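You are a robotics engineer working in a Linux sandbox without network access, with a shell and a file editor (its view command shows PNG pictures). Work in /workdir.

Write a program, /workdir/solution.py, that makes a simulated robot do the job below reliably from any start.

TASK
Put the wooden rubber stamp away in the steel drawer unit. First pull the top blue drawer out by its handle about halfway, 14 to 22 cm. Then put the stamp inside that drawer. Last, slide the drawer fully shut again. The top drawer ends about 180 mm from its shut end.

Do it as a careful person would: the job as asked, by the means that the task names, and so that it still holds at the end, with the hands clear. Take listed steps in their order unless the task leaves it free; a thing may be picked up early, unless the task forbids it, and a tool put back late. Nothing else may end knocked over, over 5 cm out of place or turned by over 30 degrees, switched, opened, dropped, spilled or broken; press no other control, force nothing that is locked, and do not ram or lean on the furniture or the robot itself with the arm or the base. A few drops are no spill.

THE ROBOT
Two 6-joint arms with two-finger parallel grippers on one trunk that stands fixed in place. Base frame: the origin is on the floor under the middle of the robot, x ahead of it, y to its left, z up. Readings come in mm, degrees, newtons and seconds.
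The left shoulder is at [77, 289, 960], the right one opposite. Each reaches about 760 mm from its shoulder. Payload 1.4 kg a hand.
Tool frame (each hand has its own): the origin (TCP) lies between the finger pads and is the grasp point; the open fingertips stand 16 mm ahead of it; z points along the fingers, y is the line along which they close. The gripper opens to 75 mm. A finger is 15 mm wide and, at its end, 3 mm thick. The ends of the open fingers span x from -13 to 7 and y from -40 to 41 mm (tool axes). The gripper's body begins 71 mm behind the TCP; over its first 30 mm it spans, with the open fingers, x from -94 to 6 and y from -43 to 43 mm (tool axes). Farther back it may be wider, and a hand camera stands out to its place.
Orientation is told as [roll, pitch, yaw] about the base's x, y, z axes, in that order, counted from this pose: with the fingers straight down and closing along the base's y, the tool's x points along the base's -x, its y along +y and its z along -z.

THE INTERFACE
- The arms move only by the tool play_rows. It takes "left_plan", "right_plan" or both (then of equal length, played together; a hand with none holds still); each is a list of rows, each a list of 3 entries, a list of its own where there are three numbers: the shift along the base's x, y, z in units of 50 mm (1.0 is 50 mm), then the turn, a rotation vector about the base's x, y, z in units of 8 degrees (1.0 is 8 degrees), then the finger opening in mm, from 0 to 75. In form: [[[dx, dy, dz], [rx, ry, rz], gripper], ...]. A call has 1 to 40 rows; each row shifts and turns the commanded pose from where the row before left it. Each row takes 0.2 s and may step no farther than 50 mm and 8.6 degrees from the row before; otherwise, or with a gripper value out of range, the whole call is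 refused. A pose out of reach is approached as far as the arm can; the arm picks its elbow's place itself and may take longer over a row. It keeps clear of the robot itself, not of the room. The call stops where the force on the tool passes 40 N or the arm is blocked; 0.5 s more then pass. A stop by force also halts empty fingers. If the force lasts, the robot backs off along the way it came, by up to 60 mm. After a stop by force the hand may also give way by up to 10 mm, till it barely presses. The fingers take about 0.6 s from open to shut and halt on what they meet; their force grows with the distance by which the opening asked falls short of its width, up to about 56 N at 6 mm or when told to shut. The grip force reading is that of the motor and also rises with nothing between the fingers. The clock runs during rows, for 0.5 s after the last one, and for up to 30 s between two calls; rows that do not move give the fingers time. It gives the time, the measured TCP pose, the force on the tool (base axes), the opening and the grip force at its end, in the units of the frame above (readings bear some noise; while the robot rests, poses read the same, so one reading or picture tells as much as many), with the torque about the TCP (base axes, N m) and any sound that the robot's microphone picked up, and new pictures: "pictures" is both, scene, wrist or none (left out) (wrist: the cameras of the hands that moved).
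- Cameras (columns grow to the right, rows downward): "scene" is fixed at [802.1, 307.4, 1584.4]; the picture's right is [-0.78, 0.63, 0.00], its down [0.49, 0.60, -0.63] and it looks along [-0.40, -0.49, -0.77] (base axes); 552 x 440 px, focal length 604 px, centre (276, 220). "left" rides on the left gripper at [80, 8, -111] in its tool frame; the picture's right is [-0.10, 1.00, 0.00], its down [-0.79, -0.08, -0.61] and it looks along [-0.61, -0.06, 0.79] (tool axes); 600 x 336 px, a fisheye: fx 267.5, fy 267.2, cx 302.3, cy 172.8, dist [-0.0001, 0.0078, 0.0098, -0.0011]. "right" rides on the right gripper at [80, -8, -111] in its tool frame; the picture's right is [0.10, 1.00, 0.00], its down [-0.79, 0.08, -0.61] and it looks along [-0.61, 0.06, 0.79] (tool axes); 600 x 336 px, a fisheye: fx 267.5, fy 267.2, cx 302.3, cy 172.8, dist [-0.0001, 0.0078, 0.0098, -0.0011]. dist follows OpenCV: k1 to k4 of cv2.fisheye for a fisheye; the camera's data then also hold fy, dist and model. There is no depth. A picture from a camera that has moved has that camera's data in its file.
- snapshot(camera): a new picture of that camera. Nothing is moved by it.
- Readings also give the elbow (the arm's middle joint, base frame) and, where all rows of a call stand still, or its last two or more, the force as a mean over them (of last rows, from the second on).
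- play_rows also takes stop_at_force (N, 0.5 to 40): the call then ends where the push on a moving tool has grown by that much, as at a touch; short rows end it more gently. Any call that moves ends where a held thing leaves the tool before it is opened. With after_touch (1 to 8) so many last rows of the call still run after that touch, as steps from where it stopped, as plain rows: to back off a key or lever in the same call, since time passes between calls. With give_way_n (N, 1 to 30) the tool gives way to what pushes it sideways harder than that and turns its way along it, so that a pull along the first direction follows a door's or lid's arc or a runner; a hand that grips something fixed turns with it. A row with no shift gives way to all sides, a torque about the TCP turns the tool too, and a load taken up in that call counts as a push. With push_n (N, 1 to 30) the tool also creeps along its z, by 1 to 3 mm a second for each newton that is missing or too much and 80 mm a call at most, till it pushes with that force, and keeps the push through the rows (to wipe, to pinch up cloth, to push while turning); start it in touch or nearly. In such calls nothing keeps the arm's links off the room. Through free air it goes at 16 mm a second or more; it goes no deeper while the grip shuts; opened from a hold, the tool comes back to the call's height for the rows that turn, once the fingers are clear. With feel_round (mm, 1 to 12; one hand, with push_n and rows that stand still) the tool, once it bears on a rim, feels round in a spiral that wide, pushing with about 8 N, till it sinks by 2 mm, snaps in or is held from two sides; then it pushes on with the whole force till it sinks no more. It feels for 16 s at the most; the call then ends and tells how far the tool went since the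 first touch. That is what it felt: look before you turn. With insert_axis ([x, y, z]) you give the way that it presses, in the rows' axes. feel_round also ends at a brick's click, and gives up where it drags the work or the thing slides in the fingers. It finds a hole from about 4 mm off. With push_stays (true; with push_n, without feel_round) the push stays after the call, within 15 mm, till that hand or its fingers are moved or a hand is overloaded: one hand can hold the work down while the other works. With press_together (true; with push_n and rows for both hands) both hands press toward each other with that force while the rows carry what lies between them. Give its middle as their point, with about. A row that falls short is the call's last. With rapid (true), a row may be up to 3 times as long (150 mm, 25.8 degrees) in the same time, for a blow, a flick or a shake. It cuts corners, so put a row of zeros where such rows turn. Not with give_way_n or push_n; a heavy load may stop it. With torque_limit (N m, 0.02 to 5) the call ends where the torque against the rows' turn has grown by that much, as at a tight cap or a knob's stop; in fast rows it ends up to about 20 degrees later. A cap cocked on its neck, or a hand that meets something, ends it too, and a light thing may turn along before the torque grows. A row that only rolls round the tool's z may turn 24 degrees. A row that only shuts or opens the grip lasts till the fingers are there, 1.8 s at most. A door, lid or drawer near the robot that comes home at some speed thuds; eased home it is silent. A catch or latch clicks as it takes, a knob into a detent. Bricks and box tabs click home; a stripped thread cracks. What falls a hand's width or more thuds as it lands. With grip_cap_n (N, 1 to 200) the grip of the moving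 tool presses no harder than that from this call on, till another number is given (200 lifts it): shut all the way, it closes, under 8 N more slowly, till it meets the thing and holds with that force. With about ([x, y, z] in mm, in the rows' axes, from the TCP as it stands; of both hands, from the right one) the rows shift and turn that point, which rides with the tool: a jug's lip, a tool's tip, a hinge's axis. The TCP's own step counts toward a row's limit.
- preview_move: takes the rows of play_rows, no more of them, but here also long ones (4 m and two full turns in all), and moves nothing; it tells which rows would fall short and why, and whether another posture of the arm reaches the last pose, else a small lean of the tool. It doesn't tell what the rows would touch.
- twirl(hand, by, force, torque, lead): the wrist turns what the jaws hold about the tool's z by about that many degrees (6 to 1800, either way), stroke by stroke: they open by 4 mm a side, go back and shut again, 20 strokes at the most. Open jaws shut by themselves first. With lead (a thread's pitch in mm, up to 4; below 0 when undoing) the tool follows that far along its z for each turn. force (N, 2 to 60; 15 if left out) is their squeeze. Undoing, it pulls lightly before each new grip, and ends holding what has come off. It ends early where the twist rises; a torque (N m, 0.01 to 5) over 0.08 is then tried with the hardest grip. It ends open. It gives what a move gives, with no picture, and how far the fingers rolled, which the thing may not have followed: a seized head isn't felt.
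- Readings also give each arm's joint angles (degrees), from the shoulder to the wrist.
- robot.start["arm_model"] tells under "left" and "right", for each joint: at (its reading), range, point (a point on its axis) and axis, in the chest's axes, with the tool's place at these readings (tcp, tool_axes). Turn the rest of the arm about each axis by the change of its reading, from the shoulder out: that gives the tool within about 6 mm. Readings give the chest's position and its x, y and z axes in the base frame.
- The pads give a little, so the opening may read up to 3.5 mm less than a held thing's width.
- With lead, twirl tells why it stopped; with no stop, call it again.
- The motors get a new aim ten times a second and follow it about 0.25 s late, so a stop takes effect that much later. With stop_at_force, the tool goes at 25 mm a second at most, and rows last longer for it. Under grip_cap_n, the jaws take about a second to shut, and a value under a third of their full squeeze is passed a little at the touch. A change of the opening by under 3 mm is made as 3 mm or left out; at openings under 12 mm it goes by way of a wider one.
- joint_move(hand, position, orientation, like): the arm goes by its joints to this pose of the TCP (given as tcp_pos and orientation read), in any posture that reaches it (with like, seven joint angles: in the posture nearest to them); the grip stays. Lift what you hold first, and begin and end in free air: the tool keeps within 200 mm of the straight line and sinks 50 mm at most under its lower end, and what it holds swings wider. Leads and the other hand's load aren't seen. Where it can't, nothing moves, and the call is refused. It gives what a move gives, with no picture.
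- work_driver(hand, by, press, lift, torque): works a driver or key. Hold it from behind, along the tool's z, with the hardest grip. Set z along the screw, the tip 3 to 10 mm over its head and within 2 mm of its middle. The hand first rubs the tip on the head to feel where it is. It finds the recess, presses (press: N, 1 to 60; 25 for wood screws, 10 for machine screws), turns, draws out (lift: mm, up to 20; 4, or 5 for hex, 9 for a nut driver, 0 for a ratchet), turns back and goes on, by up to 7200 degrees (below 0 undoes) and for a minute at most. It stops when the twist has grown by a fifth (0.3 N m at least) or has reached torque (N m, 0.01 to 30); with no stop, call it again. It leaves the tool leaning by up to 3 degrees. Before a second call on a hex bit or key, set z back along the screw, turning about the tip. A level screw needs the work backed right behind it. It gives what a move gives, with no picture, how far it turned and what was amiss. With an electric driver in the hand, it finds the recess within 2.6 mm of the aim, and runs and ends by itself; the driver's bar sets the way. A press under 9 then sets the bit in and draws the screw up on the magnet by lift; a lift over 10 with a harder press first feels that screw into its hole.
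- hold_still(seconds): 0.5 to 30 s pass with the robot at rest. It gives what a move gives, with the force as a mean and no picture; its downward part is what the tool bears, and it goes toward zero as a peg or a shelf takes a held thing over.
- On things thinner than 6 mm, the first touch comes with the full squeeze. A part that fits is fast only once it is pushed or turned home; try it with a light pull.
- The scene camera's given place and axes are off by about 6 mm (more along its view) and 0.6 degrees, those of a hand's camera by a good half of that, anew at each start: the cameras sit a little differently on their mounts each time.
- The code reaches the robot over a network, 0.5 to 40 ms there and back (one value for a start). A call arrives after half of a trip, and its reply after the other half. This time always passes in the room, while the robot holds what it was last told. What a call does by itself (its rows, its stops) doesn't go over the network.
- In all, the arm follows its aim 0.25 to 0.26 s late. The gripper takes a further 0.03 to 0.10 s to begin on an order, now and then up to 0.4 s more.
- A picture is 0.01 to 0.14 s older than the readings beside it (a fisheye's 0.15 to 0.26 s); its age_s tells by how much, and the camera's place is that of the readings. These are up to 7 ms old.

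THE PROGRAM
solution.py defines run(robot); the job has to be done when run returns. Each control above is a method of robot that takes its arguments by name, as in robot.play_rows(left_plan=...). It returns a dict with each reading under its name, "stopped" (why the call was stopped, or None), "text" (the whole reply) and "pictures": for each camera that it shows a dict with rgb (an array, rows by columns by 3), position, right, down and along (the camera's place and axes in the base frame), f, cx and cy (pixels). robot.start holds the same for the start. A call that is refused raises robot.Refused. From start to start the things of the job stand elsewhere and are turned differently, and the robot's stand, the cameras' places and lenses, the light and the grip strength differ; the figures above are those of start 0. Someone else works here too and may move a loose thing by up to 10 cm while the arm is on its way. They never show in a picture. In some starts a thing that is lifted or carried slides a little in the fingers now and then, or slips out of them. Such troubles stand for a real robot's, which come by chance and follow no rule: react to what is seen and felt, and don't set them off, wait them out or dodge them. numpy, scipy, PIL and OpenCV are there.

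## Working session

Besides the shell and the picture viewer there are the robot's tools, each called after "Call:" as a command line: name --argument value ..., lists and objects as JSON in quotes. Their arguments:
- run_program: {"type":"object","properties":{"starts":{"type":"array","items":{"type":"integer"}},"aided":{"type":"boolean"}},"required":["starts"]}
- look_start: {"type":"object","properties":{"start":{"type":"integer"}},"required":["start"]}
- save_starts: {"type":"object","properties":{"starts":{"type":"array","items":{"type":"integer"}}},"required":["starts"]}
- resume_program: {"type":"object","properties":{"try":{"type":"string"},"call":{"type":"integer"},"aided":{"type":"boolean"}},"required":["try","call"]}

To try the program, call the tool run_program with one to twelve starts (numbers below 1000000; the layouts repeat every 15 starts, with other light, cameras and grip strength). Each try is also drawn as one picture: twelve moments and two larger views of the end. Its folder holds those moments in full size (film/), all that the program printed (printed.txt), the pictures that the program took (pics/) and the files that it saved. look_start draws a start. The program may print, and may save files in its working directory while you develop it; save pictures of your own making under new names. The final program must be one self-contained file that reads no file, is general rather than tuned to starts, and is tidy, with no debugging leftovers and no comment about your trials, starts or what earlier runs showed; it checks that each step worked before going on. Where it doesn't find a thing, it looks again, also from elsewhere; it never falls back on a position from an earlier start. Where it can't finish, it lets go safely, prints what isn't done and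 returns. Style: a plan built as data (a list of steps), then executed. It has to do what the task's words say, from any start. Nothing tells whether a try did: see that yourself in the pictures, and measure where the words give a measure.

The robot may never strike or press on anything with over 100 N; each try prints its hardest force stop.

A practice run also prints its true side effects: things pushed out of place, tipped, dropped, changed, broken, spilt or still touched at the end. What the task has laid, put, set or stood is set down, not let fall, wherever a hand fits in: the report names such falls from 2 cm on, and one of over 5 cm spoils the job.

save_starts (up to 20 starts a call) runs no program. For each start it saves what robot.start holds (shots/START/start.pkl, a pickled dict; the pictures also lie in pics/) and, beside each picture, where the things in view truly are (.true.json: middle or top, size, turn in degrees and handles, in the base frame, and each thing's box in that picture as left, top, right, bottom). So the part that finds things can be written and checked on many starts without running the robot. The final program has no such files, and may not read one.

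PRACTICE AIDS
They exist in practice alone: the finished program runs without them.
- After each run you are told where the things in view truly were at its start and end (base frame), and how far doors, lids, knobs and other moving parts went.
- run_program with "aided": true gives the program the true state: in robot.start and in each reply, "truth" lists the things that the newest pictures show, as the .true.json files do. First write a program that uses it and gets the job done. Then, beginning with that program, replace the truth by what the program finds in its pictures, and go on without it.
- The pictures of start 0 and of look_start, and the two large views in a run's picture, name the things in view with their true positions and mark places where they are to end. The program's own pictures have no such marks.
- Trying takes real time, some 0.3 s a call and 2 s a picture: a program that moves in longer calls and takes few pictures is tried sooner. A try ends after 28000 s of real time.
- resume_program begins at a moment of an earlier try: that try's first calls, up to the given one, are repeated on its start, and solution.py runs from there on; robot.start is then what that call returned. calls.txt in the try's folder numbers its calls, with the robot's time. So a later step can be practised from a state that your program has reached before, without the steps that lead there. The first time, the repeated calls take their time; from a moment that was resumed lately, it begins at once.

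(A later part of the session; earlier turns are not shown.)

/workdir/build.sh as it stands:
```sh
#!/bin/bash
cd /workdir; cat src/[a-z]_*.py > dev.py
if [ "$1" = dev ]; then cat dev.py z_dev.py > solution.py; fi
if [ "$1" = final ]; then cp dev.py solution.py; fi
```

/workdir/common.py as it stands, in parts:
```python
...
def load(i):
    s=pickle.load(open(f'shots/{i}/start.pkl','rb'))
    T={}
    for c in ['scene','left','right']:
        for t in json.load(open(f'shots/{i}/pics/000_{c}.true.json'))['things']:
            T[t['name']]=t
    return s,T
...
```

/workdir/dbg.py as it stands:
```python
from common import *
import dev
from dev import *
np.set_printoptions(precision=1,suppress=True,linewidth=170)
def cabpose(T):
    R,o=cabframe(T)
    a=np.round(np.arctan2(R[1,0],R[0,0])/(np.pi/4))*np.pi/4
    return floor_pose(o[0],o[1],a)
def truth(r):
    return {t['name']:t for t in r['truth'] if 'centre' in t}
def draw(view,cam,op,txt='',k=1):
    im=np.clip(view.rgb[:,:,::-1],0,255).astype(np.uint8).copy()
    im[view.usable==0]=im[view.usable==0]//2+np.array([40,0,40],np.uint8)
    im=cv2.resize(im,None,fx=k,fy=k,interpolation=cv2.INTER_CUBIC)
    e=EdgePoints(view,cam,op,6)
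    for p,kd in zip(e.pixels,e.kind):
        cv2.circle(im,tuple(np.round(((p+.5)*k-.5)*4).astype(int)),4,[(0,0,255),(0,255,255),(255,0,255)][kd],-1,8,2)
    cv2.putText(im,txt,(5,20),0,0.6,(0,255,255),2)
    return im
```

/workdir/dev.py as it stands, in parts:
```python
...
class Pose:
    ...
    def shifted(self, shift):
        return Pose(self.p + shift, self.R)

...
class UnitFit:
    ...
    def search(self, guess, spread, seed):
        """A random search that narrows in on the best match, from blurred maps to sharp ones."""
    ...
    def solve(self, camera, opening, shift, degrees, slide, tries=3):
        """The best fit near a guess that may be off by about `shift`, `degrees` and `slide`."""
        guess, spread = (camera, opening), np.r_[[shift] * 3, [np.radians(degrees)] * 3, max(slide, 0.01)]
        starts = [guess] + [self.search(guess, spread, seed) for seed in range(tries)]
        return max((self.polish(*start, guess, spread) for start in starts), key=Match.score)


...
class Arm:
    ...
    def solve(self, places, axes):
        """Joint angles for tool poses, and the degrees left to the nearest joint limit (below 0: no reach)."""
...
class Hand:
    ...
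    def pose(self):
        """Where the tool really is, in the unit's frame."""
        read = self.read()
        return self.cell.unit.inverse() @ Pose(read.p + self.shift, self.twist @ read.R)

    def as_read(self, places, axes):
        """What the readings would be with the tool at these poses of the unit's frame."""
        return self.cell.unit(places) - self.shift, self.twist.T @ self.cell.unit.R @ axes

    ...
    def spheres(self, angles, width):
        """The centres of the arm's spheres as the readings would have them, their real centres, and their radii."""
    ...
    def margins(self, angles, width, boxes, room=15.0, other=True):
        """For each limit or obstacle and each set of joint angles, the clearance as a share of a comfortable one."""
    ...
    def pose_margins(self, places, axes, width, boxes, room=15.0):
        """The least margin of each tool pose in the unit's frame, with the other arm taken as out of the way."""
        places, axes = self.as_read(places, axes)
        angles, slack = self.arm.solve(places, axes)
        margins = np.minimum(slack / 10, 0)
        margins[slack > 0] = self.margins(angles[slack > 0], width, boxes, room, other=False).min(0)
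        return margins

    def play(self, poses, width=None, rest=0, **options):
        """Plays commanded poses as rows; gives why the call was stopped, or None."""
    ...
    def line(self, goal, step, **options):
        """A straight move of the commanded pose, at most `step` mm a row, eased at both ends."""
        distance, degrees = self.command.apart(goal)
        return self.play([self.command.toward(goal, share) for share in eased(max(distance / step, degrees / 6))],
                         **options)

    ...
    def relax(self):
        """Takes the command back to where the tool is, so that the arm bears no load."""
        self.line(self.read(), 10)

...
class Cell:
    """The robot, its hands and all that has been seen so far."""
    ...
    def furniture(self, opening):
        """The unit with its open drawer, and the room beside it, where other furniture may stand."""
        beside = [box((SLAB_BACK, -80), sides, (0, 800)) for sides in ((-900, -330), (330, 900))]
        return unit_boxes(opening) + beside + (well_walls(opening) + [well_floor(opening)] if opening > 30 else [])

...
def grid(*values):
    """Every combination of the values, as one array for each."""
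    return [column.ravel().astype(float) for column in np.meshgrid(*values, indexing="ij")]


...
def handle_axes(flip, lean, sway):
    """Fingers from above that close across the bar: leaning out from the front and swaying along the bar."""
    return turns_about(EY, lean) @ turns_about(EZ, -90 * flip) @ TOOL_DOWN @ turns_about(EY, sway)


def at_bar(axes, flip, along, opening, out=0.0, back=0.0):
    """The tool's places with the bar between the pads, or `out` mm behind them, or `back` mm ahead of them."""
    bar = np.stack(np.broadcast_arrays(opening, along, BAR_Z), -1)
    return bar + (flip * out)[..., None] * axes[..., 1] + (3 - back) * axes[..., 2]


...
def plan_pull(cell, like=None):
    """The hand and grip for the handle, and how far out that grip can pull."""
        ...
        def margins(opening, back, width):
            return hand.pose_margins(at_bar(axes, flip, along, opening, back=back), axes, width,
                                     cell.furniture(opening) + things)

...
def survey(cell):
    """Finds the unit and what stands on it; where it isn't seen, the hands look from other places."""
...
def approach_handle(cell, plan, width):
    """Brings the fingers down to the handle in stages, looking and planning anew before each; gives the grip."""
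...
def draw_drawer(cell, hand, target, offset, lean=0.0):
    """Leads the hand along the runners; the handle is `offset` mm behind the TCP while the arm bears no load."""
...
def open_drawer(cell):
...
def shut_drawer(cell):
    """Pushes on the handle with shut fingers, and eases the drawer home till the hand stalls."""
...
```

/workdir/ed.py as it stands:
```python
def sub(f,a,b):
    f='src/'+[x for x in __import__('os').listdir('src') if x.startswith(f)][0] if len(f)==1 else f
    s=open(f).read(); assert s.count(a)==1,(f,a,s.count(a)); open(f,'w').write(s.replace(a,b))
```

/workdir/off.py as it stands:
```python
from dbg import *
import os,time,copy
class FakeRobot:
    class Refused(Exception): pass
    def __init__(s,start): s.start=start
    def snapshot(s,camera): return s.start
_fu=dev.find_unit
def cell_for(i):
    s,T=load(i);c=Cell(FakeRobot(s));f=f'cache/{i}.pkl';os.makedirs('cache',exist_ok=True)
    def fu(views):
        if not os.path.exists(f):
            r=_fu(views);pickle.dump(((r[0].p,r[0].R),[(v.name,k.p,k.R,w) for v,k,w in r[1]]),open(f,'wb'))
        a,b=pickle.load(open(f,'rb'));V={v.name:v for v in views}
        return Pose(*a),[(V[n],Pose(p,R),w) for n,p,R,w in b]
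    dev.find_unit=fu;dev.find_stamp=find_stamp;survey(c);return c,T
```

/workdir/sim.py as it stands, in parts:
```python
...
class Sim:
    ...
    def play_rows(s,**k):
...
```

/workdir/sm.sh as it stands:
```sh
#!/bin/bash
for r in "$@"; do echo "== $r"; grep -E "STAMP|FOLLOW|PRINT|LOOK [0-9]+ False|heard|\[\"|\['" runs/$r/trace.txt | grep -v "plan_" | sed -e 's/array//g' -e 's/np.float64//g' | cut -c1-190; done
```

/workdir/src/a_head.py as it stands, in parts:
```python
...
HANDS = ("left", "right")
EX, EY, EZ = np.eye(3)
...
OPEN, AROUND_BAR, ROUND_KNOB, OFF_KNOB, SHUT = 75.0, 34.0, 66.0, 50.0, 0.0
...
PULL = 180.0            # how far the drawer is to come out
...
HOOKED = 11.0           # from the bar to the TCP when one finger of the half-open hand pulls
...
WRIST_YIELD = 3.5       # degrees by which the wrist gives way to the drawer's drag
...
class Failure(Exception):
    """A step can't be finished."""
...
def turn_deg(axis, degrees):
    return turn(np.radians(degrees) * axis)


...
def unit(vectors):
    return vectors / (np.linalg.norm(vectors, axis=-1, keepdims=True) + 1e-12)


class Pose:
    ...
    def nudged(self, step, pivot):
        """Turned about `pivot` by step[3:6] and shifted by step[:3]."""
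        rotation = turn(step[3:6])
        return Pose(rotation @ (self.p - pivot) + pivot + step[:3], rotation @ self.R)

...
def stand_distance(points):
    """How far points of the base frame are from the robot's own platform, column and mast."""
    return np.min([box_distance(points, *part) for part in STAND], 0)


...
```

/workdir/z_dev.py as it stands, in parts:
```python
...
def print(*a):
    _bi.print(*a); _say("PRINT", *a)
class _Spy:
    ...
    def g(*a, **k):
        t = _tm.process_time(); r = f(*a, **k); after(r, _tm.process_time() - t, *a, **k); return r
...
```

```bash
cd /workdir && ./build.sh dev && cat > q27.py <<'EOF'
from off import *
import pickle,re
out=pickle.load(open('runs/019_start6/probe.pkl','rb'))
c=cell_for(6)[0]
U=turn_deg(EZ,180)
for hn,flip,y,sway,text,xs in out:
    m=re.search(r"short: row (\d+).*?\(row \d+: (.*?); short by ([\d.]+)",text)
    h=c.hands[HANDS.index(hn)];h.shift=np.zeros(3);h.twist=np.eye(3)
    R=U@handle_axes(np.array(float(flip)),np.array(-6.0),np.array(float(sway)))
    if not m: print(hn,flip,y,sway,text[:80]);continue
    x=xs[int(m[1])]+float(m[3])
    q,sl=h.arm.solve(np.array([x,y,630.]),R);P,_,ra=h.spheres(q,34);D=stand_distance(P)-ra
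    # model limit
    X=np.arange(260,140,-1.);qq,_=h.arm.solve(np.c_[X,0*X+y,0*X+630],np.broadcast_to(R,(len(X),3,3)));PP,_,_=h.spheres(qq,34);DD=(stand_distance(PP)-ra).min(-1)
    print(hn,flip,y,sway,'row',m[1],'x %.0f'%x,'gap %.0f'%D.min(),int(D.argmin()),'model x(7)',X[DD>7].min() if (DD>7).any() else None,np.degrees(q).round(),m[2][:28])
print(c.hands[0].arm.centre,c.hands[0].arm.neck)
EOF
OMP_NUM_THREADS=1 python q27.py
```

```text
left 1 120 30 row 20 x 205 gap 6 9 model x(7) 206.0 [ -20.   69.  149.  -45.  -30. -114.] the arm would meet the robot
left 1 120 40 row 1 x 599 gap 46 0 model x(7) 207.0 [ -4. 106.  14.  62. -40. -95.] joint 4 at its end (1 is at 
left 1 160 10 row 24 x 193 gap 6 9 model x(7) 195.0 [ -24.   58.  154.  -31.  -12. -115.] the arm would meet the robot
left 1 160 20 row 23 x 195 gap 7 9 model x(7) 195.0 [ -16.   64.  153.  -37.  -21. -107.] the arm would meet the robot
left 1 160 30 row 1 x 535 gap 81 0 model x(7) 194.0 [ -2.  89.  48.  47. -30. -93.] joint 4 at its end (1 is at 
left 1 160 40 row 1 x 561 gap 44 0 model x(7) 190.0 [  0. 108.  14.  65. -40. -90.] joint 4 at its end (1 is at 
left -1 -160 -20 row 1 x 312 gap 89 0 model x(7) 199.0 [-59.  82.  51.  32. -15.  28.] joint 4 at its end (1 is at 
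left -1 -160 -10 row 1 x 373 gap 42 6 model x(7) 192.0 [-55.  99.  14.  63. -11.  34.] joint 4 at its end (1 is at 
left -1 -120 -20 row 21 x 202 gap 9 9 model x(7) 200.0 [-68.  65.  91.   7. -13.  19.] the arm would meet the robot
left -1 -120 -10 row 1 x 325 gap 82 0 model x(7) 193.0 [-57.  85.  43.  46. -10.  32.] joint 4 at its end (1 is at 
left -1 -120 0 row 1 x 412 gap 48 1 model x(7) 193.0 [-51.  99.  14.  71.  -5.  39.] joint 4 at its end (1 is at 
left -1 -80 -20 row 20 x 202 gap 8 9 model x(7) 201.0 [-66.  61. 103.   0. -13.  21.] the arm would meet the robot
left -1 -80 -10 row 22 x 197 gap 10 9 model x(7) 193.0 [-69.  65.  91.  17.  -9.  20.] the arm would meet the robot
left -1 -80 0 row 1 x 358 gap 42 6 model x(7) 193.0 [-53. 100.  14.  70.  -5.  37.] joint 4 at its end (1 is at 
left -1 -80 10 row 1 x 450 gap 49 1 model x(7) 193.0 [-48. 100.  14.  78.   2.  42.] joint 4 at its end (1 is at 
left -1 -40 -20 row 20 x 203 gap 9 9 model x(7) 202.0 [-64.  57. 113.  -6. -14.  23.] the arm would meet the robot
left -1 -40 -10 row 22 x 197 gap 10 9 model x(7) 194.0 [-66.  60. 103.  10.  -9.  23.] the arm would meet the robot
left -1 -40 0 row 1 x 311 gap 103 0 model x(7) 193.0 [-55.  75.  67.  41.  -5.  35.] joint 4 at its end (1 is at 
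left -1 -40 10 row 1 x 406 gap 45 1 model x(7) 193.0 [-49. 101.  14.  77.   2.  42.] joint 4 at its end (1 is at 
left -1 -40 20 row 1 x 501 gap 51 0 model x(7) 191.0 [-44. 101.  14.  84.  10.  46.] joint 4 at its end (1 is at 
left -1 0 -20 row 20 x 203 gap 8 9 model x(7) 202.0 [-60.  54. 123. -12. -15.  27.] the arm would meet the robot
left -1 0 -10 row 22 x 197 gap 9 9 model x(7) 194.0 [-64.  57. 113.   4. -10.  25.] the arm would meet the robot
left -1 0 0 row 23 x 194 gap 8 9 model x(7) 193.0 [-66.  61. 102.  19.  -5.  24.] the arm would meet the robot
left -1 0 10 row 1 x 358 gap 83 0 model x(7) 192.0 [-50.  85.  49.  58.   2.  41.] joint 4 at its end (1 is at 
left -1 0 20 row 1 x 456 gap 48 1 model x(7) 190.0 [-44. 102.  14.  83.  10.  45.] joint 4 at its end (1 is at 
left -1 0 30 row 1 x 548 gap 48 0 model x(7) 189.0 [-40. 102.  14.  89.  19.  47.] joint 4 at its end (1 is at 
left -1 40 -20 row 20 x 203 gap 8 9 model x(7) 203.0 [-57.  53. 131. -17. -16.  30.] the arm would meet the robot
left -1 40 -10 row 22 x 197 gap 9 9 model x(7) 195.0 [-61.  54. 123.  -3. -10.  28.] the arm would meet the robot
left -1 40 0 row 23 x 194 gap 8 9 model x(7) 193.0 [-64.  58. 113.  12.  -5.  27.] the arm would meet the robot
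left -1 40 10 row 24 x 192 gap 7 9 model x(7) 192.0 [-66.  63. 101.  27.  -1.  25.] the arm would meet the robot
left -1 40 20 row 1 x 406 gap 43 1 model x(7) 190.0 [-45. 103.  14.  81.  10.  45.] joint 4 at its end (1 is at 
left -1 40 30 row 1 x 503 gap 46 0 model x(7) 188.0 [-40. 103.  14.  87.  19.  48.] joint 4 at its end (1 is at 
left -1 40 40 row 1 x 578 gap 45 0 model x(7) 190.0 [-37. 104.  14.  93.  28.  47.] joint 4 at its end (1 is at 
left -1 80 -20 row 20 x 203 gap 8 9 model x(7) 203.0 [-52.  52. 138. -22. -17.  35.] the arm would meet the robot
left -1 80 -10 row 22 x 196 gap 8 9 model x(7) 195.0 [-57.  52. 131.  -9. -10.  32.] the arm would meet the robot
left -1 80 0 row 23 x 194 gap 8 9 model x(7) 193.0 [-60.  55. 122.   6.  -5.  30.] the arm would meet the robot
left -1 80 10 row 24 x 191 gap 7 9 model x(7) 192.0 [-63.  60. 112.  20.  -1.  27.] the arm would meet the robot
left -1 80 20 row 1 x 352 gap 96 0 model x(7) 189.0 [-46.  79.  67.  53.  10.  43.] joint 4 at its end (1 is at 
left -1 80 30 row 1 x 454 gap 43 0 model x(7) 187.0 [-40. 105.  14.  86.  19.  47.] joint 4 at its end (1 is at 
left -1 80 40 row 1 x 530 gap 42 0 model x(7) 183.0 [-37. 105.  14.  92.  28.  48.] joint 4 at its end (1 is at 
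left -1 120 -20 row 20 x 203 gap 8 9 model x(7) 202.0 [-46.  51. 145. -27. -18.  42.] the arm would meet the robot
left -1 120 -10 row 23 x 196 gap 8 9 model x(7) 195.0 [-52.  51. 139. -14. -11.  37.] the arm would meet the robot
left -1 120 0 row 24 x 192 gap 7 9 model x(7) 193.0 [-56.  53. 131.  -1.  -5.  34.] the arm would meet the robot
left -1 120 10 row 25 x 190 gap 6 9 model x(7) 191.0 [-60.  58. 122.  13.  -0.  31.] the arm would meet the robot
left -1 120 20 row 25 x 188 gap 7 9 model x(7) 188.0 [-63.  63. 111.  26.   4.  28.] the arm would meet the robot
left -1 120 30 row 1 x 403 gap 70 0 model x(7) 187.0 [-40.  91.  45.  68.  19.  47.] joint 4 at its end (1 is at 
left -1 120 40 row 1 x 479 gap 39 0 model x(7) 182.0 [-37. 107.  14.  90.  28.  48.] joint 4 at its end (1 is at 
left -1 160 -20 row 21 x 200 gap 8 9 model x(7) 200.0 [-38.  52. 150. -30. -19.  49.] the arm would meet the robot
left -1 160 -10 row 23 x 195 gap 8 9 model x(7) 194.0 [-45.  51. 145. -19. -11.  44.] the arm would meet the robot
left -1 160 0 row 24 x 191 gap 6 9 model x(7) 193.0 [-51.  52. 139.  -7.  -5.  39.] the arm would meet the robot
left -1 160 10 row 25 x 188 gap 5 9 model x(7) 191.0 [-56.  56. 130.   5.   1.  35.] the arm would meet the robot
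left -1 160 20 row 26 x 187 gap 7 9 model x(7) 187.0 [-59.  61. 121.  18.   5.  31.] the arm would meet the robot
left -1 160 30 row 1 x 323 gap 104 0 model x(7) 185.0 [-43.  75.  86.  45.  18.  44.] joint 4 at its end (1 is at 
left -1 160 40 row 1 x 435 gap 35 0 model x(7) 181.0 [-36. 109.  14.  88.  28.  48.] joint 4 at its end (1 is at 
right 1 -160 -20 row 22 x 198 gap 6 11 model x(7) 200.0 [ 39.  52. 151. -31.  19. -49.] the arm would meet the robot
right 1 -160 -10 row 23 x 193 gap 7 11 model x(7) 194.0 [ 46.  51. 146. -20.  11. -44.] the arm would meet the robot
right 1 -160 0 row 25 x 189 gap 4 11 model x(7) 193.0 [ 51.  52. 139.  -7.   5. -39.] the arm would meet the robot
right 1 -160 10 row 26 x 186 gap 3 11 model x(7) 191.0 [ 56.  56. 131.   5.  -1. -34.] the arm would meet the robot
right 1 -160 20 row 26 x 185 gap 5 11 model x(7) 188.0 [ 60.  61. 121.  18.  -5. -31.] the arm would meet the robot
right 1 -160 30 row 1 x 364 gap 96 0 model x(7) 185.0 [ 40.  79.  75.  51. -19. -48.] joint 4 at its end (1 is at 
right 1 -160 40 row 1 x 466 gap 37 0 model x(7) 181.0 [ 34. 108.  14.  88. -29. -50.] joint 4 at its end (1 is at 
right 1 -120 -20 row 21 x 200 gap 6 11 model x(7) 202.0 [ 46.  51. 145. -27.  18. -41.] the arm would meet the robot
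right 1 -120 -10 row 23 x 194 gap 7 11 model x(7) 195.0 [ 52.  51. 139. -14.  11. -37.] the arm would meet the robot
right 1 -120 0 row 24 x 190 gap 5 11 model x(7) 193.0 [ 57.  53. 131.  -1.   5. -34.] the arm would meet the robot
right 1 -120 10 row 25 x 187 gap 3 11 model x(7) 191.0 [ 60.  57. 122.  12.   0. -30.] the arm would meet the robot
right 1 -120 20 row 26 x 186 gap 5 11 model x(7) 188.0 [ 63.  63. 111.  26.  -4. -27.] the arm would meet the robot
right 1 -120 30 row 1 x 434 gap 41 0 model x(7) 187.0 [ 38. 106.  14.  84. -20. -49.] joint 4 at its end (1 is at 
right 1 -120 40 row 1 x 504 gap 40 0 model x(7) 182.0 [ 35. 106.  14.  90. -29. -49.] joint 4 at its end (1 is at 
right 1 -80 -20 row 21 x 201 gap 6 11 model x(7) 203.0 [ 52.  52. 139. -23.  17. -35.] the arm would meet the robot
right 1 -80 -10 row 23 x 195 gap 7 11 model x(7) 195.0 [ 57.  52. 131.  -9.  10. -32.] the arm would meet the robot
right 1 -80 0 row 24 x 191 gap 5 11 model x(7) 193.0 [ 61.  55. 123.   5.   5. -29.] the arm would meet the robot
right 1 -80 10 row 25 x 188 gap 4 11 model x(7) 192.0 [ 64.  60. 112.  19.   1. -27.] the arm would meet the robot
right 1 -80 20 row 1 x 357 gap 94 0 model x(7) 189.0 [ 46.  80.  65.  53. -10. -44.] joint 4 at its end (1 is at 
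right 1 -80 30 row 1 x 490 gap 45 0 model x(7) 188.0 [ 38. 104.  14.  86. -20. -50.] joint 4 at its end (1 is at 
right 1 -80 40 row 1 x 538 gap 42 0 model x(7) 183.0 [ 36. 105.  14.  92. -28. -48.] joint 4 at its end (1 is at 
right 1 -40 -20 row 21 x 201 gap 6 11 model x(7) 203.0 [ 57.  53. 131. -18.  16. -30.] the arm would meet the robot
right 1 -40 -10 row 23 x 195 gap 8 11 model x(7) 195.0 [ 61.  54. 123.  -3.  10. -28.] the arm would meet the robot
right 1 -40 0 row 24 x 192 gap 6 11 model x(7) 193.0 [ 64.  58. 113.  12.   5. -26.] the arm would meet the robot
right 1 -40 10 row 25 x 190 gap 5 11 model x(7) 192.0 [ 66.  63. 101.  27.   1. -24.] the arm would meet the robot
right 1 -40 20 row 1 x 420 gap 45 1 model x(7) 190.0 [ 44. 103.  14.  82. -10. -46.] joint 4 at its end (1 is at 
right 1 -40 30 row 1 x 521 gap 47 0 model x(7) 188.0 [ 39. 103.  14.  87. -19. -49.] joint 4 at its end (1 is at 
right 1 -40 40 row 1 x 572 gap 45 0 model x(7) 190.0 [ 37. 104.  14.  93. -27. -47.] joint 4 at its end (1 is at 
right 1 0 -20 row 21 x 201 gap 6 11 model x(7) 202.0 [ 61.  54. 123. -12.  15. -26.] the arm would meet the robot
right 1 0 -10 row 23 x 195 gap 8 11 model x(7) 194.0 [ 64.  57. 114.   3.  10. -25.] the arm would meet the robot
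right 1 0 0 row 24 x 192 gap 6 11 model x(7) 193.0 [ 67.  61. 102.  19.   6. -24.] the arm would meet the robot
right 1 0 10 row 1 x 361 gap 82 0 model x(7) 192.0 [ 50.  86.  47.  59.  -2. -41.] joint 4 at its end (1 is at 
right 1 0 20 row 1 x 467 gap 49 1 model x(7) 190.0 [ 43. 102.  14.  83. -10. -46.] joint 4 at its end (1 is at 
right 1 0 30 row 1 x 559 gap 49 0 model x(7) 189.0 [ 39. 102.  14.  89. -19. -48.] joint 4 at its end (1 is at 
right 1 40 -20 row 21 x 200 gap 6 11 model x(7) 202.0 [ 64.  57. 114.  -6.  14. -23.] the arm would meet the robot
right 1 40 -10 row 23 x 196 gap 9 11 model x(7) 194.0 [ 67.  60. 103.  10.   9. -22.] the arm would meet the robot
right 1 40 0 row 1 x 313 gap 102 0 model x(7) 193.0 [ 55.  76.  66.  42.   5. -35.] joint 4 at its end (1 is at 
right 1 40 10 row 1 x 412 gap 46 1 model x(7) 193.0 [ 48. 101.  14.  77.  -2. -42.] joint 4 at its end (1 is at 
right 1 40 20 row 1 x 509 gap 51 0 model x(7) 191.0 [ 43. 101.  14.  84. -10. -46.] joint 4 at its end (1 is at 
right 1 80 -20 row 21 x 200 gap 7 11 model x(7) 201.0 [ 67.  61. 103.  -0.  13. -20.] the arm would meet the robot
right 1 80 -10 row 23 x 196 gap 9 11 model x(7) 193.0 [ 69.  65.  91.  17.   9. -20.] the arm would meet the robot
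right 1 80 0 row 1 x 364 gap 44 1 model x(7) 193.0 [ 53. 100.  14.  70.   5. -37.] joint 4 at its end (1 is at 
right 1 80 10 row 1 x 453 gap 49 1 model x(7) 193.0 [ 48. 100.  14.  78.  -2. -42.] joint 4 at its end (1 is at 
right 1 120 -20 row 21 x 200 gap 7 11 model x(7) 200.0 [ 69.  65.  91.   7.  12. -18.] the arm would meet the robot
right 1 120 -10 row 1 x 331 gap 79 0 model x(7) 193.0 [ 56.  87.  40.  48.  10. -33.] joint 4 at its end (1 is at 
right 1 120 0 row 1 x 412 gap 48 1 model x(7) 193.0 [ 51.  99.  14.  71.   5. -39.] joint 4 at its end (1 is at 
right 1 160 -20 row 1 x 313 gap 89 0 model x(7) 199.0 [ 59.  82.  50.  33.  15. -28.] joint 4 at its end (1 is at 
right 1 160 -10 row 1 x 378 gap 43 6 model x(7) 192.0 [ 55.  99.  14.  63.  11. -34.] joint 4 at its end (1 is at 
right -1 -160 10 row 24 x 192 gap 5 11 model x(7) 195.0 [ 25.  58. 154. -31.  12. 115.] the arm would meet the robot
right -1 -160 20 row 23 x 194 gap 6 11 model x(7) 195.0 [ 16.  64. 154. -38.  21. 107.] the arm would meet the robot
right -1 -160 30 row 23 x 194 gap 8 8 model x(7) 194.0 [  7.  71. 151. -40.  30.  98.] the arm would meet the robot
right -1 -160 40 row 1 x 477 gap 97 0 model x(7) 190.0 [-0. 81. 75. 30. 40. 90.] joint 4 at its end (1 is at 
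right -1 -120 30 row 20 x 204 gap 5 11 model x(7) 206.0 [ 21.  69. 150. -45.  30. 114.] the arm would meet the robot
right -1 -120 40 row 1 x 511 gap 86 0 model x(7) 207.0 [ 5. 86. 61. 34. 40. 96.] joint 4 at its end (1 is at 
[ -44.     0.  -166.3] 74.08816791885091
```

```bash
cd /workdir && cat > q28.py <<'EOF'
from off import *
import sys
for lay in map(int,sys.argv[1:]):
    c=cell_for(lay)[0];print('layout',lay,c.unit.p)
    for h in c.hands:
        h.shift=np.zeros(3);h.twist=np.eye(3)
        for fl in (1,-1):
            for sw in range(-90,91,10):
                flip,lean,sway,along=grid([fl],np.arange(-2,45,1.0),[sw],(-50,-35,0,35,50))
                axes=handle_axes(flip,lean,sway);res=[]
                for out,w,lead in((0,12,15),(HOOKED,34,3)):
                    best=None
                    for reach in np.arange(240,100,-4):
                        P=at_bar(axes,flip,along,reach,out=out)
                        m=np.minimum(h.pose_margins(P,axes,w,c.furniture(reach),12.0),h.pose_margins(P+lead*EX,axes,w,[]))
                        if m.max()>0.4:
                            i=m.argmax();best=(int(reach),lean[i],along[i],np.degrees(h.arm.solve(*h.as_read(P[i],axes[i]))[0]).round().tolist());break
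                    res.append(best)
                if any(res): print(h.name,fl,sw,res)
EOF
OMP_NUM_THREADS=1 python q28.py 6 | sed 's/np.float64//g'
```

```text
layout 6 [386.2  82.8   0. ]
left 1 20 [None, (136, (3.0), (-50.0), [-22.0, 63.0, 150.0, -44.0, -17.0, -113.0])]
left 1 30 [None, (128, (6.0), (-50.0), [-15.0, 70.0, 149.0, -53.0, -27.0, -107.0])]
left -1 -70 [None, (116, (5.0), (-50.0), [-9.0, 78.0, 144.0, -69.0, -68.0, 67.0])]
left -1 -60 [None, (120, (3.0), (-50.0), [-14.0, 71.0, 148.0, -65.0, -56.0, 63.0])]
left -1 -50 [None, (120, (2.0), (-50.0), [-20.0, 64.0, 149.0, -58.0, -45.0, 60.0])]
left -1 -40 [None, (124, (2.0), (-50.0), [-27.0, 59.0, 150.0, -51.0, -34.0, 56.0])]
left -1 -30 [None, (132, (1.0), (-50.0), [-34.0, 54.0, 149.0, -42.0, -24.0, 52.0])]
left -1 -20 [(108, (10.0), (50.0), [-53.0, 55.0, 127.0, -23.0, -4.0, 38.0]), (140, (1.0), (-50.0), [-42.0, 52.0, 146.0, -32.0, -14.0, 47.0])]
left -1 -10 [(120, (9.0), (50.0), [-57.0, 56.0, 120.0, -8.0, 2.0, 33.0]), (148, (1.0), (0.0), [-55.0, 52.0, 131.0, -12.0, -5.0, 35.0])]
left -1 0 [(124, (9.0), (35.0), [-59.0, 58.0, 114.0, 4.0, 8.0, 31.0]), (152, (1.0), (0.0), [-58.0, 55.0, 123.0, 2.0, 1.0, 31.0])]
left -1 10 [(124, (11.0), (35.0), [-62.0, 63.0, 103.0, 18.0, 14.0, 27.0]), (152, (2.0), (-50.0), [-57.0, 57.0, 124.0, 6.0, 7.0, 33.0])]
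left -1 20 [(120, (16.0), (-50.0), [-58.0, 63.0, 115.0, 12.0, 24.0, 28.0]), (156, (3.0), (50.0), [-67.0, 71.0, 87.0, 40.0, 10.0, 20.0])]
left -1 30 [(116, (24.0), (35.0), [-66.0, 79.0, 77.0, 46.0, 31.0, 11.0]), (152, (7.0), (50.0), [-69.0, 80.0, 72.0, 54.0, 16.0, 15.0])]
right 1 -70 [None, (136, (4.0), (-50.0), [60.0, 79.0, 116.0, -83.0, 27.0, -15.0])]
right 1 -60 [None, (116, (3.0), (-50.0), [58.0, 72.0, 114.0, -62.0, 26.0, -20.0])]
right 1 -50 [None, (120, (3.0), (-50.0), [61.0, 67.0, 111.0, -45.0, 20.0, -22.0])]
right 1 -40 [None, (128, (2.0), (-50.0), [63.0, 64.0, 106.0, -27.0, 15.0, -22.0])]
right 1 -30 [(108, (10.0), (-50.0), [64.0, 65.0, 96.0, -13.0, 5.0, -27.0]), (136, (1.0), (-50.0), [66.0, 64.0, 97.0, -10.0, 11.0, -22.0])]
right 1 -20 [(112, (10.0), (-50.0), [66.0, 68.0, 85.0, 5.0, -1.0, -26.0]), (144, (1.0), (-50.0), [68.0, 67.0, 86.0, 8.0, 6.0, -21.0])]
right 1 -10 [(124, (9.0), (-50.0), [69.0, 74.0, 71.0, 23.0, -5.0, -23.0]), (152, (1.0), (-50.0), [70.0, 73.0, 72.0, 26.0, 2.0, -20.0])]
right 1 0 [(128, (9.0), (-50.0), [70.0, 84.0, 49.0, 44.0, -8.0, -20.0]), (152, (1.0), (-50.0), [71.0, 83.0, 50.0, 47.0, -1.0, -19.0])]
right 1 10 [(124, (12.0), (0.0), [69.0, 82.0, 55.0, 48.0, -15.0, -19.0]), (152, (2.0), (0.0), [71.0, 82.0, 55.0, 52.0, -5.0, -19.0])]
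right 1 20 [(120, (16.0), (35.0), [69.0, 86.0, 51.0, 57.0, -21.0, -15.0]), (156, (2.0), (35.0), [71.0, 86.0, 51.0, 61.0, -8.0, -18.0])]
right 1 30 [None, (140, (9.0), (50.0), [71.0, 100.0, 27.0, 80.0, -17.0, -13.0])]
```

```bash
cd /workdir && for r in 300006 300021 300036 300013 300001 300000 300008 300002 300012 300004 300011 300016; do echo $r $(grep -B3 "STAMP scene" runs/016_start$r/trace.txt | grep LOOK | head -1 | cut -c1-60); done
cat > e11.py <<'EOF'
from ed import sub
sub('k','''            raise Failure(f"the drawer doesn't move ({stopped or 'the hand stays behind'})")
    hand.relax()

''','''            raise Failure(f"the drawer doesn't move ({stopped or 'the hand stays behind'})")


def swing_on(cell, hand):
    """Where the wrist can come no nearer to the stand, swings the hooked finger on while the drawer follows."""
    swing = np.r_[np.zeros(3), -np.radians(1.7) * cell.unit.R[:, 1]]
    for _ in range(5):
        if cell.opening > PULL_ENOUGH:
            break
        before = hand.pose().p[0]
        hand.line(hand.command.nudged(swing, hand.command(hand.arm.centre)), 3)
        gain = hand.pose().p[0] - before
        cell.opening += gain
        if gain < 2.5:
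            break

''')
sub('k','''def open_drawer(cell):
    grip = approach_handle(cell, plan_pull, AROUND_BAR)
''','''def open_drawer(cell):
    """Pulls with the handle gripped; where the stand leaves no room for that, one finger pulls the rest."""
    if cell.cramped and cell.opening < PULL_RANGE[0]:
        shut_drawer(cell)
    grip = approach_handle(cell, plan_pull, AROUND_BAR)
''')
sub('k','''    draw_drawer(cell, hand, grip.reach, offset)
''','''    draw_drawer(cell, hand, grip.reach, offset)
    hand.relax()
''')
sub('k','''    if hook:
        cell.look''','''    cell.cramped = hand if hook else None
    if hook:
        cell.look''')
sub('k','''HOOKED, -WRIST_YIELD)
''','''HOOKED, -WRIST_YIELD)
        swing_on(cell, hand)
        hand.relax()
''')
sub('i','''        self.worker = None
''','''        self.worker = None      # the hand at work
        self.cramped = None     # the hand whose last pull ended at the robot's stand
''')
sub('a','''PULL_RANGE = (144.0, 214.0)
''','''PULL_ENOUGH = 160.0     # how far is enough where room is short
PULL_RANGE = (143.0, 215.0)
''')
sub('j','''        least = np.min([margins(cell.opening, back, AROUND_BAR) for back in (0, 35, 70)], 0)
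''','''        span = np.linalg.norm((cell.unit(PULL * EX) - hand.arm.base)[:2])
        hook_cost = 0.0015 * span + 0.8 * (hand is cell.cramped)        # a far-stretched arm gives way more
        least = np.min([margins(cell.opening, back, AROUND_BAR) for back in (0, 35, 70)], 0)
''')
sub('j','(0.45 + 0.002 * (PULL - reach))','(hook_cost + 0.002 * (PULL - reach))')
EOF
python e11.py; ./build.sh dev; cat off.py
```

```text
300006 LOOK 29 True n103 s0.78 m0.57 op 163.3 true None shift [13
300021 LOOK 36 True n75 s0.61 m0.30 op 147.6 true None shift [ 3.
300036 LOOK 52 True n103 s0.71 m0.69 op 155.4 true None shift [
300013 LOOK 32 True n119 s0.80 m0.70 op 169.3 true None shift [ -
300001 LOOK 29 True n112 s0.76 m0.59 op 180.5 true None shift [
300000 LOOK 23 True n95 s0.74 m0.53 op 181.9 true None shift [ 4.
300008 LOOK 24 True n106 s0.79 m0.60 op 182.5 true None shift [ 2
300002 LOOK 23 True n93 s0.75 m0.59 op 182.7 true None shift [ 3.
300012 LOOK 23 True n105 s0.93 m0.82 op 185.7 true None shift [-2
300004 LOOK 21 True n43 s0.84 m0.89 op 186.0 true None shift [ 0.
300011 LOOK 24 True n45 s0.76 m0.87 op 190.1 true None shift [ 6.
300016 LOOK 29 True n118 s0.76 m0.59 op 185.7 true None shift [4.
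from dbg import *
import os,time,copy
class FakeRobot:
    class Refused(Exception): pass
    def __init__(s,start): s.start=start
    def snapshot(s,camera): return s.start
_fu=dev.find_unit
def cell_for(i):
    s,T=load(i);c=Cell(FakeRobot(s));f=f'cache/{i}.pkl';os.makedirs('cache',exist_ok=True)
    def fu(views):
        if not os.path.exists(f):
            r=_fu(views);pickle.dump(((r[0].p,r[0].R),[(v.name,k.p,k.R,w) for v,k,w in r[1]]),open(f,'wb'))
        a,b=pickle.load(open(f,'rb'));V={v.name:v for v in views}
        return Pose(*a),[(V[n],Pose(p,R),w) for n,p,R,w in b]
    dev.find_unit=fu;dev.find_stamp=find_stamp;survey(c);return c,T
```

```bash
cd /workdir && python - <<'EOF'
from ed import sub
sub('a','(143.0, 215.0)','(145.0, 214.0)')
EOF
./build.sh dev; cat > q29.py <<'EOF'
from off import *
for i in range(20):
    c=cell_for(i)[0];g=plan_pull(c);print(i,c.unit.p.round(),g.hand.name,[float(x) for x in g[1:]])
EOF
OMP_NUM_THREADS=1 python q29.py; (OMP_NUM_THREADS=1 python sim.py 0 1 2 3 4 5 6 > o1.txt 2>&1 &  OMP_NUM_THREADS=1 python sim.py 7 8 9 10 11 12 13 14 > o2.txt 2>&1; wait); cat o1.txt o2.txt | cut -c1-260
```

```text
0 [403. -82.   0.] left [1.0, 45.0, 20.0, -35.0, 0.0, 180.0]
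1 [434.  26.   0.] left [-1.0, 27.0, 0.0, 0.0, 0.0, 105.0]
2 [431. -23.   0.] right [-1.0, 48.0, 10.0, 0.0, 0.0, 180.0]
3 [399. -85.   0.] left [1.0, 45.0, 20.0, -35.0, 0.0, 180.0]
4 [ 281. -240.    0.] left [1.0, 48.0, 0.0, 0.0, 0.0, 180.0]
5 [398.  66.   0.] left [1.0, 48.0, 10.0, -35.0, 0.0, 180.0]
6 [386.  83.   0.] left [-1.0, 18.0, 0.0, 0.0, 0.0, 90.0]
7 [440. -36.   0.] left [1.0, 45.0, 10.0, 0.0, 0.0, 180.0]
8 [397. -76.   0.] left [1.0, 48.0, 20.0, -35.0, 0.0, 180.0]
9 [438.  31.   0.] left [1.0, 48.0, 10.0, 0.0, 0.0, 180.0]
10 [390. -14.   0.] left [1.0, 48.0, 20.0, 0.0, 0.0, 180.0]
11 [ 283. -287.    0.] left [1.0, 48.0, 0.0, 0.0, 0.0, 180.0]
12 [364. -42.   0.] left [1.0, 48.0, 30.0, 0.0, 0.0, 180.0]
13 [439. -66.   0.] right [1.0, 27.0, 0.0, 0.0, 0.0, 105.0]
14 [438. -38.   0.] left [1.0, 45.0, 10.0, 0.0, 0.0, 180.0]
15 [404. -80.   0.] left [1.0, 45.0, 20.0, -35.0, 0.0, 180.0]
16 [437.  28.   0.] left [-1.0, 30.0, 0.0, 0.0, 0.0, 105.0]
17 [429. -23.   0.] right [-1.0, 48.0, 10.0, 0.0, 0.0, 180.0]
18 [403. -81.   0.] left [1.0, 45.0, 20.0, -35.0, 0.0, 180.0]
19 [ 282. -236.    0.] left [1.0, 48.0, 0.0, 0.0, 0.0, 180.0]
0 [0 0] standing None OK op 179 t 98 cpu 7 [ 43. 130. 607.] {}
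1 [0 0] standing None OK op 180 t 96 cpu 9 [ 44. 120. 607.] {('open', 'unit'): (9, (2, 29, [115.0, -0.0, 628.0])), ('shut', 'unit'): (6, (2, 49, [186.0, 1.0, 627.0]))}
2 [0 0] standing None OK op 179 t 95 cpu 7 [ 43. 130. 607.] {('shut', 'stand'): (15, 'left')}
3 [0 0] standing None OK op 179 t 95 cpu 5 [ 43. 130. 607.] {('shut', 'unit'): (10, (2, 45, [184.0, -35.0, 627.0]))}
4 [0 0] standing None OK op 179 t 90 cpu 5 [  43. -130.  607.] {}
5 [0 0] standing None OK op 179 t 99 cpu 4 [ 43. 130. 607.] {('shut', 'unit'): (10, (2, 49, [185.0, -35.0, 627.0]))}
6 [0 0] standing None OK op 165 t 99 cpu 10 [ 36. 140. 607.] {('open', 'unit'): (1, (2, 29, [177.0, 6.0, 669.0])), ('shut', 'stand'): (10, 'right'), ('shut', 'unit'): (-10, (2, 48, [168.0, 36.0, 630.0]))}
7 [0 0] standing None OK op 179 t 95 cpu 7 [ 43. 130. 607.] {}
8 [0 0] standing None OK op 179 t 100 cpu 5 [ 43. 130. 607.] {}
9 [0 0] standing None OK op 179 t 98 cpu 8 [ 43. 130. 607.] {}
10 [0 0] standing None OK op 179 t 95 cpu 7 [ 43. 130. 607.] {('shut', 'stand'): (11, 'right')}
11 [0 0] standing None OK op 179 t 91 cpu 7 [ 43. -70. 607.] {}
12 [0 0] standing None OK op 179 t 103 cpu 4 [ 27. 130. 607.] {('open', 'unit'): (9, (2, 42, [-2.0, 1.0, 630.0])), ('shut', 'unit'): (10, (2, 33, [185.0, -34.0, 627.0]))}
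13 [0 0] standing None OK op 181 t 92 cpu 7 [ 44. 130. 607.] {('open', 'unit'): (10, (2, 41, [115.0, 0.0, 628.0])), ('shut', 'unit'): (8, (2, 49, [186.0, 0.0, 627.0]))}
14 [0 0] standing None OK op 179 t 95 cpu 7 [ 59. 120. 607.] {}
```

```bash
cd /workdir && head -1 runs/015_start776847/trace.txt runs/015_start989220/trace.txt | cut -c1-150; python -c "print(776847%15, 989220%15, 834811%15)"; cat > solution.py <<'EOF'
import numpy as np
def run(robot):
    H="left";inw=np.array([1,-1,0])/2**.5
    def show(r):
        d=[t.get("now") for t in r.get("truth",[]) if t["name"]=="top drawer" and "now" in t]
        extra=[l for l in r["text"].split("\n") if l and not l.startswith(("left_","right_","chest","clock")) and "joints allow" not in l]
        print(d,round(np.array(r[H+"_tcp_pos"])@inw,1),r[H+"_force"],r["stopped"],str(extra)[:200])
    for i in range(14):
        show(robot.play_rows(left_plan=[[(inw*0.7/50).tolist(),[0,0,0],0]],pictures="wrist"))
EOF
```

```text
==> runs/015_start776847/trace.txt <==
  UNIT (array([361.8, -45.4,   0. ]), [('scene', 1.0), ('left', 1.0), ('right', np.float64(0.39))]) err None 12.1s

==> runs/015_start989220/trace.txt <==
  UNIT (array([400.9, -80.3,   0. ]), [('scene', np.float64(0.68)), ('left', 1.0), ('right', np.float64(0.59))]) err None 9.7s
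12 0 1
```

Call:
resume_program --try "015_start776847" --call 81 --aided true

```text
start 776847: the program ran to its end; ended at 155 s after 14 calls; force stops 0; side effects: drawer top is still touched; picture: runs/020_start776847/film.png
truly, at the start (base frame, mm): top drawer middle [493.0, -167.0, 593.0], slid to 0.0 (shut 0.0, open 360.0); rubber stamp middle [349.0, -171.0, 784.0], turned -17.0 degrees; red reject tray middle [607.0, -412.0, 780.0], turned -135.0 degrees; spray bottle trigger middle [711.0, -269.0, 970.0], turned to -0.0 degrees (shut 0.0, open 20.0); spray bottle middle [737.0, -295.0, 880.0], turned -45.0 degrees
truly, at the end (base frame, mm): top drawer middle [493.0, -167.0, 593.0], slid to -0.0 (shut 0.0, open 360.0); middle drawer middle [489.0, -164.0, 392.0], slid to 0.0 (shut 0.0, open 360.0); red reject tray middle [607.0, -412.0, 780.0], turned -135.0 degrees; spray bottle trigger middle [711.0, -269.0, 970.0], turned to -0.0 degrees (shut 0.0, open 20.0)
truly, parts that move: top drawer slides from 0 (shut) to 360 (open) mm: 0 at the start, 0 to 181.2 on the way, -0 at the end; spray bottle trigger turns from 0 (shut) to 20 (open) degrees: -0 at the start, -0 to -0 on the way, -0 at the end; middle drawer slides from 0 (shut) to 360 (open) mm: 0 at the start, 0 to 0 on the way, 0 at the end
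[9.2] 271.4 [-4.8, 4.2, 4.7] None []
[7.8] 272.8 [-4.8, 4.6, 3.4] None []
[7.8] 272.8 [-5.5, 5.4, 4.3] None []
[6.7] 273.9 [-4.5, 4.8, 4.6] None []
[5.3] 275.0 [-4.7, 4.9, 4.5] None []
[5.3] 275.1 [-4.9, 4.4, 4.3] None []
[3.6] 277.0 [-4.1, 4.8, 4.7] None []
[3.5] 277.0 [-4.4, 4.6, 3.4] None []
[3.5] 277.1 [-4.3, 5.4, 3.5] None []
[3.0] 277.6 [-4.2, 5.3, 4.7] None []
[2.9] 277.7 [-5.0, 4.4, 5.4] None []
[0.5] 280.1 [-4.6, 5.5, 4.0] None ['heard: thud']
[0.5] 280.2 [-3.9, 5.1, 5.0] None []
[-0.0] 280.7 [-5.2, 5.3, 5.1] None []
```

```bash
cd /workdir && cp dev.py solution.py && cat >> solution.py <<'EOF'

def run(robot):
    cell=Cell(robot);survey(cell)
    g=approach_handle(cell,plan_pull,AROUND_BAR);h=g.hand;u=cell.unit.R[:,0]
    home=h.command;res=collections.defaultdict(list);rng=np.random.default_rng(0)
    def at(x): return home.shifted(u*x)
    for k in range(7):
        for step in (0.4,0.8,1.4,2.2,3.5,6):
            h.line(at(11+20+32+rng.uniform(0,3)),10)
            h.line(at(-11-18+20),8)
            n=int(34/step)
            way=[h.command.shifted(-u*step*(i+1)) for i in range(n)]
            heard=False
            for i in range(0,n,40):
                h.play(way[i:i+40]);heard|="thud" in cell.reading["text"]
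            res[step].append(int(heard))
    print(dict(res))
EOF
```

```text
(no output)
```

Call:
run_program --starts '[776847,989220,834811,724994]' --aided true

```text
start 776847: the program crashed; ended at 53 s after 23 calls; force stops 3, the hardest at 40 N; side effects: none; picture: runs/021_start776847/film.png
truly, at the start (base frame, mm): top drawer middle [493.0, -167.0, 593.0], slid to 0.0 (shut 0.0, open 360.0); rubber stamp middle [349.0, -171.0, 784.0], turned -17.0 degrees; red reject tray middle [607.0, -412.0, 780.0], turned -135.0 degrees; spray bottle trigger middle [711.0, -269.0, 970.0], turned to -0.0 degrees (shut 0.0, open 20.0); spray bottle middle [737.0, -295.0, 880.0], turned -45.0 degrees
truly, at the end (base frame, mm): top drawer middle [493.0, -167.0, 593.0], slid to -0.0 (shut 0.0, open 360.0); rubber stamp middle [349.0, -171.0, 784.0], turned -17.0 degrees; middle drawer middle [489.0, -164.0, 392.0], slid to 0.0 (shut 0.0, open 360.0); red reject tray middle [607.0, -412.0, 780.0], turned -135.0 degrees; spray bottle trigger middle [711.0, -269.0, 970.0], turned to -0.0 degrees (shut 0.0, open 20.0)
truly, parts that move: top drawer slides from 0 (shut) to 360 (open) mm: 0 at the start, 0 to 7.7 on the way, -0 at the end; spray bottle trigger turns from 0 (shut) to 20 (open) degrees: -0 at the start, -0 to -0 on the way, -0 at the end; middle drawer slides from 0 (shut) to 360 (open) mm: 0 at the start, 0 to 0 on the way, 0 at the end
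Traceback (most recent call last):
  File "solution.py", line 1805, in run
    h.play(way[i:i+40]);heard|="thud" in cell.reading["text"]
    ~~~~~~^^^^^^^^^^^^^
  File "solution.py", line 995, in play
    reply = self.cell.reading = self.cell.robot.play_rows(**{self.name + "_plan": rows}, **options)
                                ~~~~~~~~~~~~~~~~~~~~~~~~~^^^^^^^^^^^^^^^^^^^^^^^^^^^^^^^^^^^^^^^^^^
Refused: row 1 steps farther than a row can; nothing moved

start 989220: the program ran to its end; ended at 564 s after 161 calls; force stops 9, the hardest at 40 N; side effects: drawer top is still touched; picture: runs/021_start989220/film.png
truly, at the start (base frame, mm): top drawer middle [528.0, -203.0, 593.0], slid to 0.0 (shut 0.0, open 360.0); rubber stamp middle [583.0, -106.0, 784.0], turned -62.0 degrees
truly, at the end (base frame, mm): top drawer middle [528.0, -203.0, 593.0], slid to 0.1 (shut 0.0, open 360.0); rubber stamp middle [583.0, -106.0, 784.0], turned -62.0 degrees; middle drawer middle [525.0, -199.0, 392.0], slid to 0.0 (shut 0.0, open 360.0); red reject tray middle [678.0, -411.0, 780.0], turned -135.0 degrees
truly, parts that move: top drawer slides from 0 (shut) to 360 (open) mm: 0 at the start, 0 to 31 on the way, 0.1 at the end; middle drawer slides from 0 (shut) to 360 (open) mm: 0 at the start, 0 to 0 on the way, 0 at the end
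{0.4: [0, 0, 0, 0, 0, 0, 0], 0.8: [1, 0, 0, 0, 0, 0, 0], 1.4: [0, 1, 0, 0, 1, 1, 0], 2.2: [1, 0, 1, 1, 0, 1, 1], 3.5: [1, 0, 1, 1, 1, 1, 1], 6: [1, 0, 1, 1, 1, 1, 1]}

start 834811: the program ran to its end; ended at 564 s after 161 calls; force stops 0; side effects: drawer top is still touched; picture: runs/021_start834811/film.png
truly, at the start (base frame, mm): top drawer middle [617.0, 30.0, 593.0], slid to 0.0 (shut 0.0, open 360.0); rubber stamp middle [584.0, -84.0, 784.0], turned 114.0 degrees; spray bottle trigger middle [737.0, 205.0, 970.0], turned to -0.0 degrees (shut 0.0, open 20.0)
truly, at the end (base frame, mm): top drawer middle [617.0, 30.0, 593.0], slid to -0.0 (shut 0.0, open 360.0); rubber stamp middle [584.0, -84.0, 784.0], turned 114.0 degrees; middle drawer middle [612.0, 30.0, 392.0], slid to 0.0 (shut 0.0, open 360.0); red reject tray middle [764.0, 30.0, 780.0], turned -90.0 degrees; spray bottle middle [774.0, 205.0, 880.0], turned 0.0 degrees
truly, parts that move: top drawer slides from 0 (shut) to 360 (open) mm: 0 at the start, 0 to 33 on the way, -0 at the end; spray bottle trigger turns from 0 (shut) to 20 (open) degrees: -0 at the start, -0 to -0 on the way, -0 at the end; middle drawer slides from 0 (shut) to 360 (open) mm: 0 at the start, 0 to 0 on the way, 0 at the end
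{0.4: [0, 0, 0, 0, 0, 0, 0], 0.8: [0, 0, 0, 0, 1, 1, 0], 1.4: [0, 1, 1, 0, 0, 0, 0], 2.2: [0, 1, 1, 0, 1, 1, 1], 3.5: [1, 1, 1, 1, 1, 1, 1], 6: [1, 1, 1, 1, 1, 1, 1]}

start 724994: the program crashed; ended at 358 s after 104 calls; force stops 1, the hardest at 40 N; side effects: drawer top is still touched; picture: runs/021_start724994/film.png
truly, at the start (base frame, mm): top drawer middle [563.0, -167.0, 593.0], slid to 0.0 (shut 0.0, open 360.0); rubber stamp middle [634.0, -151.0, 784.0], turned 86.0 degrees
truly, at the end (base frame, mm): top drawer middle [563.0, -167.0, 593.0], slid to -0.0 (shut 0.0, open 360.0); rubber stamp middle [634.0, -151.0, 784.0], turned 86.0 degrees; middle drawer middle [560.0, -164.0, 392.0], slid to 0.0 (shut 0.0, open 360.0)
truly, parts that move: top drawer slides from 0 (shut) to 360 (open) mm: 0 at the start, 0 to 4 on the way, -0 at the end; middle drawer slides from 0 (shut) to 360 (open) mm: 0 at the start, 0 to 0 on the way, 0 at the end
Traceback (most recent call last):
  File "solution.py", line 1805, in run
    h.play(way[i:i+40]);heard|="thud" in cell.reading["text"]
    ~~~~~~^^^^^^^^^^^^^
  File "solution.py", line 995, in play
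    reply = self.cell.reading = self.cell.robot.play_rows(**{self.name + "_plan": rows}, **options)
                                ~~~~~~~~~~~~~~~~~~~~~~~~~^^^^^^^^^^^^^^^^^^^^^^^^^^^^^^^^^^^^^^^^^^
Refused: row 1 steps farther than a row can; nothing moved
```

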